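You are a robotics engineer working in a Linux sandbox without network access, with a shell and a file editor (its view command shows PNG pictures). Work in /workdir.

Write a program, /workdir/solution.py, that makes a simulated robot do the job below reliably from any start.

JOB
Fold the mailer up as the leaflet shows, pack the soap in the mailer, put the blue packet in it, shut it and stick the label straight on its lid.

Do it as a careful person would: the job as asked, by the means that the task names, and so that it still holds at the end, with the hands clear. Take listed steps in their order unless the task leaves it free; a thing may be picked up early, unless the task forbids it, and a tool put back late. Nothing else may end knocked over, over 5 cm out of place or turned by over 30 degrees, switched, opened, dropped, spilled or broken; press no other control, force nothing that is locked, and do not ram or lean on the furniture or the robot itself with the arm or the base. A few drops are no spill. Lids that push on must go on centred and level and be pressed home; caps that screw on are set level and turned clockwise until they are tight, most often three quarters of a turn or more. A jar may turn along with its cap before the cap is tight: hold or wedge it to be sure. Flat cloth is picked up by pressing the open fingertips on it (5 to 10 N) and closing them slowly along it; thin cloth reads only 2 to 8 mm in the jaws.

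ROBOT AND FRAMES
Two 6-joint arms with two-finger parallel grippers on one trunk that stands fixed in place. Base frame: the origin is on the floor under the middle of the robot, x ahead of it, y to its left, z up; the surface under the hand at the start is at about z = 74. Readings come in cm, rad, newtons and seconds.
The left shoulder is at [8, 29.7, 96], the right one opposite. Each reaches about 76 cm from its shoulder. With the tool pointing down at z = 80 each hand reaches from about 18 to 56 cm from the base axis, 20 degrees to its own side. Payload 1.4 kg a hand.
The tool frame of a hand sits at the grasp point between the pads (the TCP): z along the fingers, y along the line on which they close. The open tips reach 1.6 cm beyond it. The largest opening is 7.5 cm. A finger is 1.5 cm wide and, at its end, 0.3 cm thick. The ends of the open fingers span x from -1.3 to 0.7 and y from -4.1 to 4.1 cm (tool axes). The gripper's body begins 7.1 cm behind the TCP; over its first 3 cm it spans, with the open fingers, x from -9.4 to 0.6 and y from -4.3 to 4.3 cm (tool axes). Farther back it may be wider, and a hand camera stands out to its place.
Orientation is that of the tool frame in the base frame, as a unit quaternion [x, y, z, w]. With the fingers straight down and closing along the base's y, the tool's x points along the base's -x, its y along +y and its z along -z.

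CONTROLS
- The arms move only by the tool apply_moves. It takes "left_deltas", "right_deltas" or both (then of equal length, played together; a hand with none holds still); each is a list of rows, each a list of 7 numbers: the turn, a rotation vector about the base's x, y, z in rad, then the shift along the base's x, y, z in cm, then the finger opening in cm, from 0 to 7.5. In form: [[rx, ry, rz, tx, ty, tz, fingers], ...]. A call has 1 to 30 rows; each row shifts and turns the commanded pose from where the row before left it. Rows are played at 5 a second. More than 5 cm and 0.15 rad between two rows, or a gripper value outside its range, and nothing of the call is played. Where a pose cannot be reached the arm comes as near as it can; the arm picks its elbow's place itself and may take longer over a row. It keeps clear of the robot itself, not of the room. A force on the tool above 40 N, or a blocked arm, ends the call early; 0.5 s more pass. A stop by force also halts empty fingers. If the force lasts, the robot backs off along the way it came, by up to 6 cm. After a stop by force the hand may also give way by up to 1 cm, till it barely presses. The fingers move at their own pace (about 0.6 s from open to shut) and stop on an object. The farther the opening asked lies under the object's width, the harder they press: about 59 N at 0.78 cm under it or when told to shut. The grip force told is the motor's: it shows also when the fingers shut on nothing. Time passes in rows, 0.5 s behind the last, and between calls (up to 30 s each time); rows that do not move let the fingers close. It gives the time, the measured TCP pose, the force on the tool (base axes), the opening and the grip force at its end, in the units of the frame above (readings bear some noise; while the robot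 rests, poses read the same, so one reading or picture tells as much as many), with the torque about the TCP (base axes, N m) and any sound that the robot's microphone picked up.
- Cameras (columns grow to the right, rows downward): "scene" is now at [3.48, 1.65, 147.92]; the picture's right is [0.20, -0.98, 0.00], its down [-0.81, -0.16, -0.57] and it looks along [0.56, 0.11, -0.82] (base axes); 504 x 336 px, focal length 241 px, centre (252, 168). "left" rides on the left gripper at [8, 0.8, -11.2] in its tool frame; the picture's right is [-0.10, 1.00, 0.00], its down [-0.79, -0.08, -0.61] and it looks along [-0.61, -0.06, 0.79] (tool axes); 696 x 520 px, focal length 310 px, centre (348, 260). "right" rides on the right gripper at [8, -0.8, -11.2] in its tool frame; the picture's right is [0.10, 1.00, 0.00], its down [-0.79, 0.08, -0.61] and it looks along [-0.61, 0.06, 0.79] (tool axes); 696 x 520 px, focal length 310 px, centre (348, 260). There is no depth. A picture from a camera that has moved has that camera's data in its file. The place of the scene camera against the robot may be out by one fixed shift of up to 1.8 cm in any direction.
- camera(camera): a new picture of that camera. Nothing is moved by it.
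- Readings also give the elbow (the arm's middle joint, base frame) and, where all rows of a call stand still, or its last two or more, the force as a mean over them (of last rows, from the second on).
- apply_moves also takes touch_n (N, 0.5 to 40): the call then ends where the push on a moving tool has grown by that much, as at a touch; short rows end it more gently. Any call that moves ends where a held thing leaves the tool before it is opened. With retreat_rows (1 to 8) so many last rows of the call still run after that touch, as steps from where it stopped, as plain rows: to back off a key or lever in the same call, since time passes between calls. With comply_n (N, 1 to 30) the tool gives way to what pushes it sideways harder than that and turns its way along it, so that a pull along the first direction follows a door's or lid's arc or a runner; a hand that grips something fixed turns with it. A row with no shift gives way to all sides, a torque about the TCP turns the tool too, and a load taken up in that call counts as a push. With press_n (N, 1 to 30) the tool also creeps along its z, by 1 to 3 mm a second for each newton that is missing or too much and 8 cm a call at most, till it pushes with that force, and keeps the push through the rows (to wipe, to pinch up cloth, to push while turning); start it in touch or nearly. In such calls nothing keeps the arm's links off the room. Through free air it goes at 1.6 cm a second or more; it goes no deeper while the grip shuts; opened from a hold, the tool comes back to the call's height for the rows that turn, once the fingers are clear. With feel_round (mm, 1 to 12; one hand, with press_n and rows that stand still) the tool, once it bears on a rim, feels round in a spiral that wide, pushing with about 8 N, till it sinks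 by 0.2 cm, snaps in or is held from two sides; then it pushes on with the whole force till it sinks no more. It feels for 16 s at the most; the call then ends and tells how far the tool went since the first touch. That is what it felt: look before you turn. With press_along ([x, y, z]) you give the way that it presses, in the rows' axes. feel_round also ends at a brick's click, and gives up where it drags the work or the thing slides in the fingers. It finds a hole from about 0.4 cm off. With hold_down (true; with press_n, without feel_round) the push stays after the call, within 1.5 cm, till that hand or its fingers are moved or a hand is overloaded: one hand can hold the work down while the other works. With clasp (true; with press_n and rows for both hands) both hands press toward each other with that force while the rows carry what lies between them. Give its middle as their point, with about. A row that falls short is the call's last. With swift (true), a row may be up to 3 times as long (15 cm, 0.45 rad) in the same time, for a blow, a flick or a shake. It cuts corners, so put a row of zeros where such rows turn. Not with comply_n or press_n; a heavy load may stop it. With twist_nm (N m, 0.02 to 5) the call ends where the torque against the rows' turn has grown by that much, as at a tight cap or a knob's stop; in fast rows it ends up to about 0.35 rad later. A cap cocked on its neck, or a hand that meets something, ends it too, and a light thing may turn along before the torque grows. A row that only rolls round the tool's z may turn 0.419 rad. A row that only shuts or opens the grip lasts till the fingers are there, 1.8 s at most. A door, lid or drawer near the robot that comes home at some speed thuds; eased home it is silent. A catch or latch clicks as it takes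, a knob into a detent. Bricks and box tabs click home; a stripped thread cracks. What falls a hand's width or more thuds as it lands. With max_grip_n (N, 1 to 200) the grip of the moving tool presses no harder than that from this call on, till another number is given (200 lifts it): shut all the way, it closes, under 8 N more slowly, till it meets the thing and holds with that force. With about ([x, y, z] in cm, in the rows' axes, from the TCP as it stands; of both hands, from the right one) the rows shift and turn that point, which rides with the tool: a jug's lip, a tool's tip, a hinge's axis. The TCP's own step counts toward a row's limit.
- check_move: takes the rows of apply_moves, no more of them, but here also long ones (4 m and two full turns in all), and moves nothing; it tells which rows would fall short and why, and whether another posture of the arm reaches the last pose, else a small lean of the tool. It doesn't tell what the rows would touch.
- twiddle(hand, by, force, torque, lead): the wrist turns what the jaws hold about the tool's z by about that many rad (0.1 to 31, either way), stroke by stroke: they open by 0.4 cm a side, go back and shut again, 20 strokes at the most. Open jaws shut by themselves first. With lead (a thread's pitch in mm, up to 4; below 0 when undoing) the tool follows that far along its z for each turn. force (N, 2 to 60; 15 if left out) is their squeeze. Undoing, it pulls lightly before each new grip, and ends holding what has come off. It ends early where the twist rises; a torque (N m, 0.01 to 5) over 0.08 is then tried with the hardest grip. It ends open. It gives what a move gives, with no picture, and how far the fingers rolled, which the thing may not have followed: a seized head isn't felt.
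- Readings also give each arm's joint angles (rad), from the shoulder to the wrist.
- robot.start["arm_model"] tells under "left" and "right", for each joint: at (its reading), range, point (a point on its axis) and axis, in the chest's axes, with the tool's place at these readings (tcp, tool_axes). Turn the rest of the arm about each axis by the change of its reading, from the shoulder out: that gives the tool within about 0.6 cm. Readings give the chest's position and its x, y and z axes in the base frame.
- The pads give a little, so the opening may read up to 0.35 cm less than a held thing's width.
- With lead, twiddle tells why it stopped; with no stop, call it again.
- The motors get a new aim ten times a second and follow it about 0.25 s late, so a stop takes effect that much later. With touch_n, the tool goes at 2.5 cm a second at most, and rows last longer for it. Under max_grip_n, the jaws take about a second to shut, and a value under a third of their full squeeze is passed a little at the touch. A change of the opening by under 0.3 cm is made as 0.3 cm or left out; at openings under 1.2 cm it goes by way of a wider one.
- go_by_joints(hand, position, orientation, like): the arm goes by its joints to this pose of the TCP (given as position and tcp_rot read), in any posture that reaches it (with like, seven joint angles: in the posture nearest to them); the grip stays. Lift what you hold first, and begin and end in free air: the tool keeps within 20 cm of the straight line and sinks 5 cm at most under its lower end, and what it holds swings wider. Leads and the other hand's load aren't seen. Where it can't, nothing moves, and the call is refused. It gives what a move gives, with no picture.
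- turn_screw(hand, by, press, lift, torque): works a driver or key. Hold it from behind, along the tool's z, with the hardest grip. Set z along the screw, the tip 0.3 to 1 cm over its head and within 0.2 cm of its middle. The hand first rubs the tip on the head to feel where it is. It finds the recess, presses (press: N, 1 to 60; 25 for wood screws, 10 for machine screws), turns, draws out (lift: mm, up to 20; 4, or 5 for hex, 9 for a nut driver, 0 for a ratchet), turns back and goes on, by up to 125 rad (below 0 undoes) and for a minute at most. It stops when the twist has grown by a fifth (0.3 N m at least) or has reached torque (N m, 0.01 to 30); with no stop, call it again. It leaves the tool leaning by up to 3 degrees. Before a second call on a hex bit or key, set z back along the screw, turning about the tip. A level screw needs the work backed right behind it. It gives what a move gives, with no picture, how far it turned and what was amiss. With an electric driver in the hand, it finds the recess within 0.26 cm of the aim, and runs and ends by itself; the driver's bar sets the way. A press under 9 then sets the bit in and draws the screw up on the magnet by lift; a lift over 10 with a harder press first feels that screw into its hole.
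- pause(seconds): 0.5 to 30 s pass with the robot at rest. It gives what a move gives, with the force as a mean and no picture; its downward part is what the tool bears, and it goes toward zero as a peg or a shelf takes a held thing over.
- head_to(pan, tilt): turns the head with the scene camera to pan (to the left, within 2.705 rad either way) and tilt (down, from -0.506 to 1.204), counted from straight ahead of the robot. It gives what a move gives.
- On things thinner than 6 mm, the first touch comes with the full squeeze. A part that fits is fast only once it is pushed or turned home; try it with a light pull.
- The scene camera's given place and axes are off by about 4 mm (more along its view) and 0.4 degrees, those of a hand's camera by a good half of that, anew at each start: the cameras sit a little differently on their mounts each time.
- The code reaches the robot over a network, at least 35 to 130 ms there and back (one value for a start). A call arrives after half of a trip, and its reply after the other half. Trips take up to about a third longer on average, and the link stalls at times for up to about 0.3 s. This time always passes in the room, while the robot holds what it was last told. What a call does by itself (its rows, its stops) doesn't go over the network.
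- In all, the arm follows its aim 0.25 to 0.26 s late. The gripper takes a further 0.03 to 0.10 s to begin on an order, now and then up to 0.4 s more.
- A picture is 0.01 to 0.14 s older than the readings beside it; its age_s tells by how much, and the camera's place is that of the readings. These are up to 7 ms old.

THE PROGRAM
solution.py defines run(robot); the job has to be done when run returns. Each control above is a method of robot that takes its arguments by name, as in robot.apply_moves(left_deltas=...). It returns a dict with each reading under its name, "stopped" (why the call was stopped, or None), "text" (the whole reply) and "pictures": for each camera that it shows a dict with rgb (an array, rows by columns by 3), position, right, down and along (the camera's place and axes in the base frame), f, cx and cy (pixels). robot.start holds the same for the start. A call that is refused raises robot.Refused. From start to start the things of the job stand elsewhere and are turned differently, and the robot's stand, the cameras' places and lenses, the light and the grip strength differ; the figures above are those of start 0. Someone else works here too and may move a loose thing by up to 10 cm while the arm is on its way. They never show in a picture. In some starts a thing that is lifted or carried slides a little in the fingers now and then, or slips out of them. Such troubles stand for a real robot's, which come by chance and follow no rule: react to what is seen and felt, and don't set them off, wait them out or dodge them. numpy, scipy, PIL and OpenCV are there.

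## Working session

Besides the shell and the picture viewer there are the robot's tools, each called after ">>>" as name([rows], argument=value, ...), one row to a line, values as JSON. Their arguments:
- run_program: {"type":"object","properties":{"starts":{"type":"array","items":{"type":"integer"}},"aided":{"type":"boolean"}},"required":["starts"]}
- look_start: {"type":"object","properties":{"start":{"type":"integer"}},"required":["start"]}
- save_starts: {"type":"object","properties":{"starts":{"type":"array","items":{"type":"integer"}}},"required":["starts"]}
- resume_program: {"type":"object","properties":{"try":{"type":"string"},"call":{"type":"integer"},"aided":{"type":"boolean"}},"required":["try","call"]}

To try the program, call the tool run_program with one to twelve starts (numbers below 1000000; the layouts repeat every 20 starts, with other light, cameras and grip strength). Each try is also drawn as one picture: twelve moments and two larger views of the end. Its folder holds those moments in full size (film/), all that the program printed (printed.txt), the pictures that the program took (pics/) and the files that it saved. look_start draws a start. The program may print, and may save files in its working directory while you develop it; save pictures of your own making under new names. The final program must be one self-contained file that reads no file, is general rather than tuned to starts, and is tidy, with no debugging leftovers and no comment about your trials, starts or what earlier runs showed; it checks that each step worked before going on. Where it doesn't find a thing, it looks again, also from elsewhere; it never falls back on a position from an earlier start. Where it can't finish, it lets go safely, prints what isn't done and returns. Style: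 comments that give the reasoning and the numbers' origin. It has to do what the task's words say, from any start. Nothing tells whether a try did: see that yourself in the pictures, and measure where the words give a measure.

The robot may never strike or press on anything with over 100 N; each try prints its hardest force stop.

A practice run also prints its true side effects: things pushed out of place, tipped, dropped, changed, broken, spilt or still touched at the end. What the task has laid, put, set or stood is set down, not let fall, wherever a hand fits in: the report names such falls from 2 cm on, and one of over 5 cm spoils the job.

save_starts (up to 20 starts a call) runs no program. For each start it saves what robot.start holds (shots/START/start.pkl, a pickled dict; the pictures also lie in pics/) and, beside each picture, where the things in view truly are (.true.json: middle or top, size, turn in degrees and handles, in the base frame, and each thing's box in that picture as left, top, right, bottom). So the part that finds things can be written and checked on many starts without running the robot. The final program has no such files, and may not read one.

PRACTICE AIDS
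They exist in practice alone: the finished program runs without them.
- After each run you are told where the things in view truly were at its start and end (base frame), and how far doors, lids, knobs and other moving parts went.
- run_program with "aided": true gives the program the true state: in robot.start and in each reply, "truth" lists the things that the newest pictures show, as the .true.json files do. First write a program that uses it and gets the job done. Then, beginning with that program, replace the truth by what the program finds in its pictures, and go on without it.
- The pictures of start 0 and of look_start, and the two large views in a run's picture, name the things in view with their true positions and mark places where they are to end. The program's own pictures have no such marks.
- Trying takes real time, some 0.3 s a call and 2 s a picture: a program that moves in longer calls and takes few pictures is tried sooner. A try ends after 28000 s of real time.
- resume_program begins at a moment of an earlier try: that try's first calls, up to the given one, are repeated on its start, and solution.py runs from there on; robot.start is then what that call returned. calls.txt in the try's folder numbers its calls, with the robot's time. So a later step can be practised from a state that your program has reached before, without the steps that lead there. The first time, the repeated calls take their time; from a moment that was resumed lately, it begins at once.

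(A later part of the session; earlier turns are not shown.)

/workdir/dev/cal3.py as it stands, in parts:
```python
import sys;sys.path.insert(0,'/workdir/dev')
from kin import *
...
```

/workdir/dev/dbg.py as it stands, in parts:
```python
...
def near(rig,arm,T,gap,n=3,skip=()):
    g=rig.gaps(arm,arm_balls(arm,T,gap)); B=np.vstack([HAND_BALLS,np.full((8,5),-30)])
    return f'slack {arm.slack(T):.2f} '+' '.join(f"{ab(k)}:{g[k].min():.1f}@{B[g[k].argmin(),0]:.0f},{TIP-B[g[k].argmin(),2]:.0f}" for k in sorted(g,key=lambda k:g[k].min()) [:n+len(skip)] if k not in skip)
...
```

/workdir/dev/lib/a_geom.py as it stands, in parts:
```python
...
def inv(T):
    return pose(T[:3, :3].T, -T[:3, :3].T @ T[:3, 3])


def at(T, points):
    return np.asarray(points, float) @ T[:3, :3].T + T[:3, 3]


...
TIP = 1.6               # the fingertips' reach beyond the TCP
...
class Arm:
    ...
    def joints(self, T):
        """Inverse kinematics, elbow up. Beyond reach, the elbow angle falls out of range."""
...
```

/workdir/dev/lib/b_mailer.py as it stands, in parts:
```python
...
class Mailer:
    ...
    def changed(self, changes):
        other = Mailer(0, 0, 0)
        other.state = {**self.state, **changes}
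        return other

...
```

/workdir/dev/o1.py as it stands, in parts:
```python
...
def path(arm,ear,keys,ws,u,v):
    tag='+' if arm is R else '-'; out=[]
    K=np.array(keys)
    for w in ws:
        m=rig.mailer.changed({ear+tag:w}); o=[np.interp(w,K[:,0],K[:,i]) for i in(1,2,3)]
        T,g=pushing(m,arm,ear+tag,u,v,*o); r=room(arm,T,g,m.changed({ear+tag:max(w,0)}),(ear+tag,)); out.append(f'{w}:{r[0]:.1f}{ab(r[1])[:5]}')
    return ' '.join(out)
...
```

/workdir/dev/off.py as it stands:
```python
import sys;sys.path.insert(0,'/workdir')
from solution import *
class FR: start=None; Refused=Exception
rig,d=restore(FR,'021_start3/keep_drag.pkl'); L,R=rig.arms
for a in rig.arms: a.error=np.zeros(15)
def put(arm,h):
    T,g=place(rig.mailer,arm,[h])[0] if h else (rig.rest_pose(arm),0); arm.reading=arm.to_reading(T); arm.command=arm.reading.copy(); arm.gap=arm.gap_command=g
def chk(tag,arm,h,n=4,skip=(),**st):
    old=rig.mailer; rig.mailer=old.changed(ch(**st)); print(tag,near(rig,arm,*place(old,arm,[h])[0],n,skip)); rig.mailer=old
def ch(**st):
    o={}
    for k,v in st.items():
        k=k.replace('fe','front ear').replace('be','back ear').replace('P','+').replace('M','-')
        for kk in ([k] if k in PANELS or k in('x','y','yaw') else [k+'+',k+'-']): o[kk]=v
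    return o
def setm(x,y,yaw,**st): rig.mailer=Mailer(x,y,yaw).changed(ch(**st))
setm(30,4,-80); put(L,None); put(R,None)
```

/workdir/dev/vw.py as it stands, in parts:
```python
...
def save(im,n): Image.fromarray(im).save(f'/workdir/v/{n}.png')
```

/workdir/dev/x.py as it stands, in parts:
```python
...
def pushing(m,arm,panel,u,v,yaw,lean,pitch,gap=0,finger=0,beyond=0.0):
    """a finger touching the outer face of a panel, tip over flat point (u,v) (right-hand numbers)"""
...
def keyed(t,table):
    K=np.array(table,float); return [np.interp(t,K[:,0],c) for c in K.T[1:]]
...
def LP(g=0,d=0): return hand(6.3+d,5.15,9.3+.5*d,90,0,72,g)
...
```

>>> resume_program(try="046_start3", call=274, aided=true)

```text
start 3: the program ran to its end; ended at 659 s after 44 calls; force stops 0; side effects: pk box lid is still touched; pk box left dust is still touched; pk box flap is still touched; picture: runs/047_start3/film.png
truly, at the start (base frame, cm): mailer middle [37.1, 0.1, 74.1], turned -84.0 degrees; soap middle [57.1, 25.3, 74.9], turned -99.0 degrees; mailer inside top [37.5, 0.1, 74.3], turned -84.0 degrees; blue packet middle [35.8, 36.7, 74.8], turned -66.0 degrees; label middle [54.3, -26.1, 81.5], turned -86.0 degrees; mailer right front ear middle [30.6, -11.9, 74.1], turned to -0.0 degrees (shut 90.0, open 0.0); mailer right outer wall middle [38.3, -11.8, 74.1], turned to -0.0 degrees (shut 90.0, open 0.0); mailer front wall middle [29.3, -0.7, 74.1], turned to 0.0 degrees (shut 90.0, open 0.0); mailer right wall top middle [38.7, -14.8, 74.1], turned to -0.0 degrees (shut 90.0, open 0.0); mailer right inner wall middle [39.0, -17.7, 74.1], turned to 0.0 degrees (shut 90.0, open 0.0); mailer right back ear middle [45.9, -10.2, 74.1],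 turned to 0.0 degrees (shut 90.0, open 0.0); mailer left inner wall middle [35.2, 17.9, 74.1], turned to -0.0 degrees (shut 90.0, open 0.0); mailer back wall middle [44.8, 0.9, 74.1], turned to -0.0 degrees (shut 90.0, open 0.0); mailer left wall top middle [35.5, 15.0, 74.1], turned to -0.0 degrees (shut 90.0, open 0.0); mailer left outer wall middle [35.8, 12.0, 74.1], turned to -0.0 degrees (shut 90.0, open 0.0); mailer left front ear middle [28.3, 10.4, 74.1], turned to -0.0 degrees (shut 90.0, open 0.0)
truly, at the end (base frame, cm): mailer middle [39.3, 4.6, 74.2], turned -95.0 degrees; soap middle [39.1, 2.0, 75.2], turned -94.0 degrees; mailer inside top [39.7, 4.6, 74.3], turned -95.0 degrees; blue packet middle [40.3, 8.4, 75.1], turned 178.0 degrees; mailer left lid wing middle [45.0, 14.3, 84.5], turned to 0.6 degrees (shut 90.0, open 0.0); mailer tuck flap middle [42.4, 4.3, 91.0], turned to 43.6 degrees (shut 90.0, open 0.0); mailer left wall top middle [40.0, 13.6, 79.5], turned to 79.7 degrees (shut 90.0, open 0.0); mailer lid middle [44.2, 4.2, 84.4], turned to 1.8 degrees (shut 90.0, open 0.0); mailer right lid wing middle [41.6, -3.9, 84.5], turned to 86.3 degrees (shut 90.0, open 0.0); mailer left inner wall middle [40.0, 13.2, 77.0], turned to 99.4 degrees (shut 90.0, open 0.0); mailer left outer wall middle [40.0, 13.9, 76.8], turned to 89.6 degrees (shut 90.0, open 0.0); mailer back wall middle [44.4, 4.2, 76.8], turned to 90.1 degrees (shut 90.0, open 0.0); mailer left front ear middle [37.1, 13.8, 76.7], turned to 89.4 degrees (shut 90.0, open 0.0); mailer right wall top middle [38.5, -4.4, 79.5], turned to 80.5 degrees (shut 90.0, open 0.0); mailer front wall middle [34.1, 5.0, 76.8], turned to 89.8 degrees (shut 90.0, open 0.0); mailer right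 back ear middle [41.4, -4.6, 76.7], turned to 89.4 degrees (shut 90.0, open 0.0)
truly, parts that move: mailer right front ear turns from 90 (shut) to 0 (open) degrees: -0 at the start, -0 to 90.1 on the way, 89.4 at the end; mailer right outer wall turns from 90 (shut) to 0 (open) degrees: -0 at the start, -0 to 90.5 on the way, 89.5 at the end; mailer front wall turns from 90 (shut) to 0 (open) degrees: 0 at the start, 0 to 91.2 on the way, 89.8 at the end; mailer right wall top turns from 90 (shut) to 0 (open) degrees: -0 at the start, -0.2 to 98.4 on the way, 80.5 at the end; mailer right inner wall turns from 90 (shut) to 0 (open) degrees: 0 at the start, 0 to 109.3 on the way, 98.6 at the end; mailer right back ear turns from 90 (shut) to 0 (open) degrees: 0 at the start, 0 to 97.7 on the way, 89.4 at the end; mailer left inner wall turns from 90 (shut) to 0 (open) degrees: -0 at the start, -0.1 to 108.7 on the way, 99.4 at the end; mailer back wall turns from 90 (shut) to 0 (open) degrees: -0 at the start, -0 to 90.1 on the way, 90.1 at the end
```

```bash
cd /workdir; dev/lg 200 190 | grep -v '^   pic'
```

```text
runs/047_start3
603 in l:e[-0.2,-0.1,0.0] 0.4 F[0,0,0] g3.99 | x=39.7 y=4.5 yaw=-91 rim-=80 be-=89 inner-=99 side-=90 back=89 fe-=89 front=90
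606 pinch l:e[-0.2,-0.1,0.0] 0.5 F[0,-1,0] g0.22 |
607 down l:e[-0.2,-0.2,0.4] 1.0 F[-3,2,6] g0.23 |
617 wing+ r:e[0.6,-0.3,-0.2] 3.1 F[4,0,-1] g0.0 | yaw=-93 wing+=18 rim+=80 be+=89 side+=90
619 wing+ r:e[0.5,-0.1,0.0] 2.5 F[2,-1,0] g0.0 | wing+=71 inner+=99
622 wing+ r:e[-0.4,-0.5,-0.4] 1.3 F[-2,-2,1] g0.0 | wing+=109
624 wing+ r:e[-0.4,-0.3,-0.5] 1.0 F[-2,0,1] g0.0 | wing+=147
635 up | wing+=86
644 tuck r:e[1.5,-0.6,-0.1] 5.3 F[5,-3,1] g0.0 | tuck=15
649 tuck r:e[3.4,0.4,1.2] 10.2 F[5,-1,6] g0.0 | x=39.3 tuck=29 lid=2
654 tuck r:e[4.3,1.9,2.6] 13.8 F[7,1,12] g0.0 | tuck=38
659 tuck r:e[4.2,2.2,3.1] 14.2 F[4,-2,17] g0.0 | tuck=44
    need(rig,**{panel:120}); rig.wait(6); snap(rig,None,'a')
    ~~~~^^^^^^^^^^^^^^^^^^^
  File "solution.py", line 1035, in need
    if tm(rig)[k]<0.6*v: raise Failed(k)
                         ^^^^^^^^^^^^^^^
<run_path>.Failed: tuck
```

```bash
cd /workdir; ls runs/047_start3/film; python3 -c "
from PIL import Image
im=Image.open('runs/047_start3/film.png'); print(im.size)
w,h=im.size; im.crop((0,int(h*0.55),w,h)).save('v/a.png')"; tail -n 3 runs/047_start3/calls.txt | cut -c1-400
```

```text
00_421s.png
01_444s.png
02_468s.png
03_468s.png
04_493s.png
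05_520s.png
06_550s.png
07_583s.png
08_613s.png
09_613s.png
10_631s.png
11_659s.png
(1280, 1000)
316 657.2 s apply_moves
317 658.1 s apply_moves
318 658.9 s apply_moves
```

View /workdir/v/a.png

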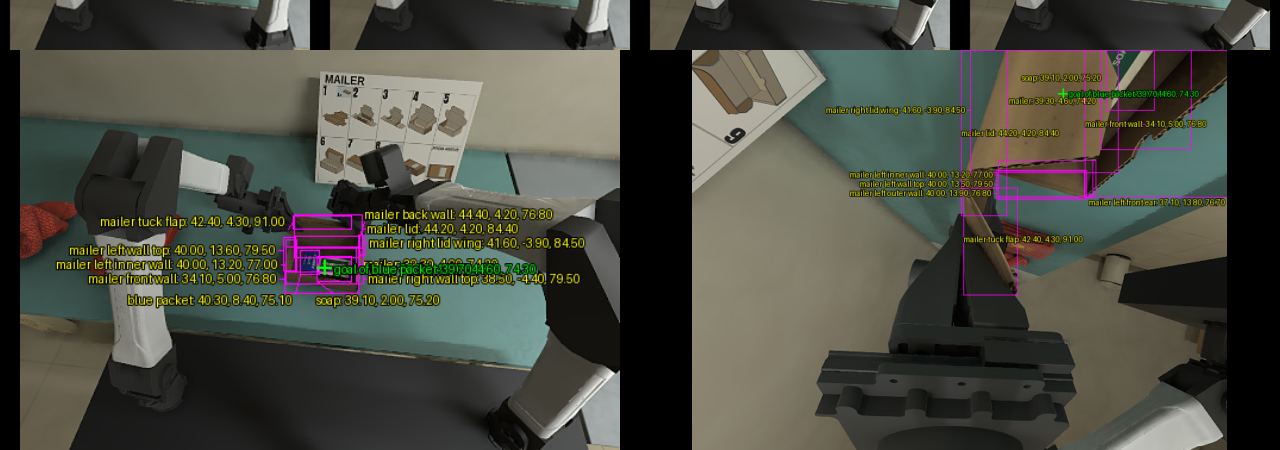

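```bash
cd /workdir/dev; cat > /tmp/t.py <<'E'
import sys; sys.path.insert(0,'/workdir/dev')
from off import *
setm(39.7,4.5,-93,front=90,back=90,fe=90,be=90,side=90,rim=90,inner=90,wingP=86); put(L,LP())
m=rig.mailer
for w in [-10,*range(18,150,18)]:
    T,g=pushing(m.changed({'tuck':w}),R,'tuck',3,24.1,*keyed(w,[(0,90,0,45),(50,80,0,36),(142,80,-3,36)]))
    print(w,at(inv(m.frame)@T,[0,0,TIP]),(inv(m.frame)@T)[:3,2],near(rig,R,T,g,1,('tuck','lid')),R.joints(T))
E
python3 /tmp/t.py
```

```text
-10 [ 3.    6.96 18.84] [-0.71  0.   -0.71] slack 0.78 wing+:4.9@0,2 [ 0.49  0.6   1.31  0.76  0.92 -0.86]
18 [ 3.    4.6  19.11] [-0.66  0.04 -0.75] slack 0.83 wing+:5.8@0,1 [ 0.54  0.51  1.42  0.71  1.02 -0.77]
36 [ 3.    3.48 18.75] [-0.62  0.08 -0.78] slack 0.84 wing+:5.9@1,0 [ 0.58  0.48  1.46  0.7   1.1  -0.69]
54 [ 3.    2.52 18.06] [-0.58  0.1  -0.81] slack 0.86 wing+:5.8@1,0 [ 0.62  0.46  1.5   0.68  1.17 -0.62]
72 [ 3.    1.82 17.07] [-0.58  0.11 -0.81] slack 0.92 wing+:5.4@0,1 [ 0.63  0.44  1.57  0.62  1.18 -0.62]
90 [ 3.    1.47 15.89] [-0.58  0.12 -0.81] slack 0.98 wing+:4.8@0,1 [ 0.64  0.43  1.63  0.56  1.2  -0.61]
108 [ 3.    1.5  14.74] [-0.57  0.13 -0.81] slack 1.03 wing+:4.1@0,3 [ 0.64  0.44  1.67  0.51  1.2  -0.61]
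126 [ 3.    1.89 13.64] [-0.57  0.14 -0.81] slack 1.07 wing+:3.4@0,4 [ 0.64  0.46  1.69  0.47  1.21 -0.62]
144 [ 3.    2.62 12.71] [-0.57  0.14 -0.81] slack 1.10 wing+:2.7@-0,5 [ 0.63  0.49  1.68  0.44  1.21 -0.63]
```

```bash
cd /workdir; ls; wc -l dev/lib/*.py dev/*.py
```

```text
dev
pics
runs
shots
solution.py
start0
tab.py
v
  200 dev/lib/a_geom.py
   85 dev/lib/b_mailer.py
  176 dev/lib/c_vision.py
   75 dev/lib/d_room.py
  311 dev/lib/e_rig.py
   22 dev/base0.py
   53 dev/base1.py
   66 dev/cal1.py
   35 dev/cal2.py
   36 dev/cal3.py
  109 dev/dbg.py
    5 dev/e.py
   11 dev/e1.py
   42 dev/e_ears.py
   39 dev/e_walls.py
   36 dev/kin.py
   20 dev/o1.py
   12 dev/o2.py
   26 dev/o3.py
   26 dev/o4.py
   28 dev/o5.py
   24 dev/o6.py
   17 dev/off.py
   15 dev/sheet.py
   10 dev/vv.py
   28 dev/vw.py
  268 dev/x.py
 1775 total
```

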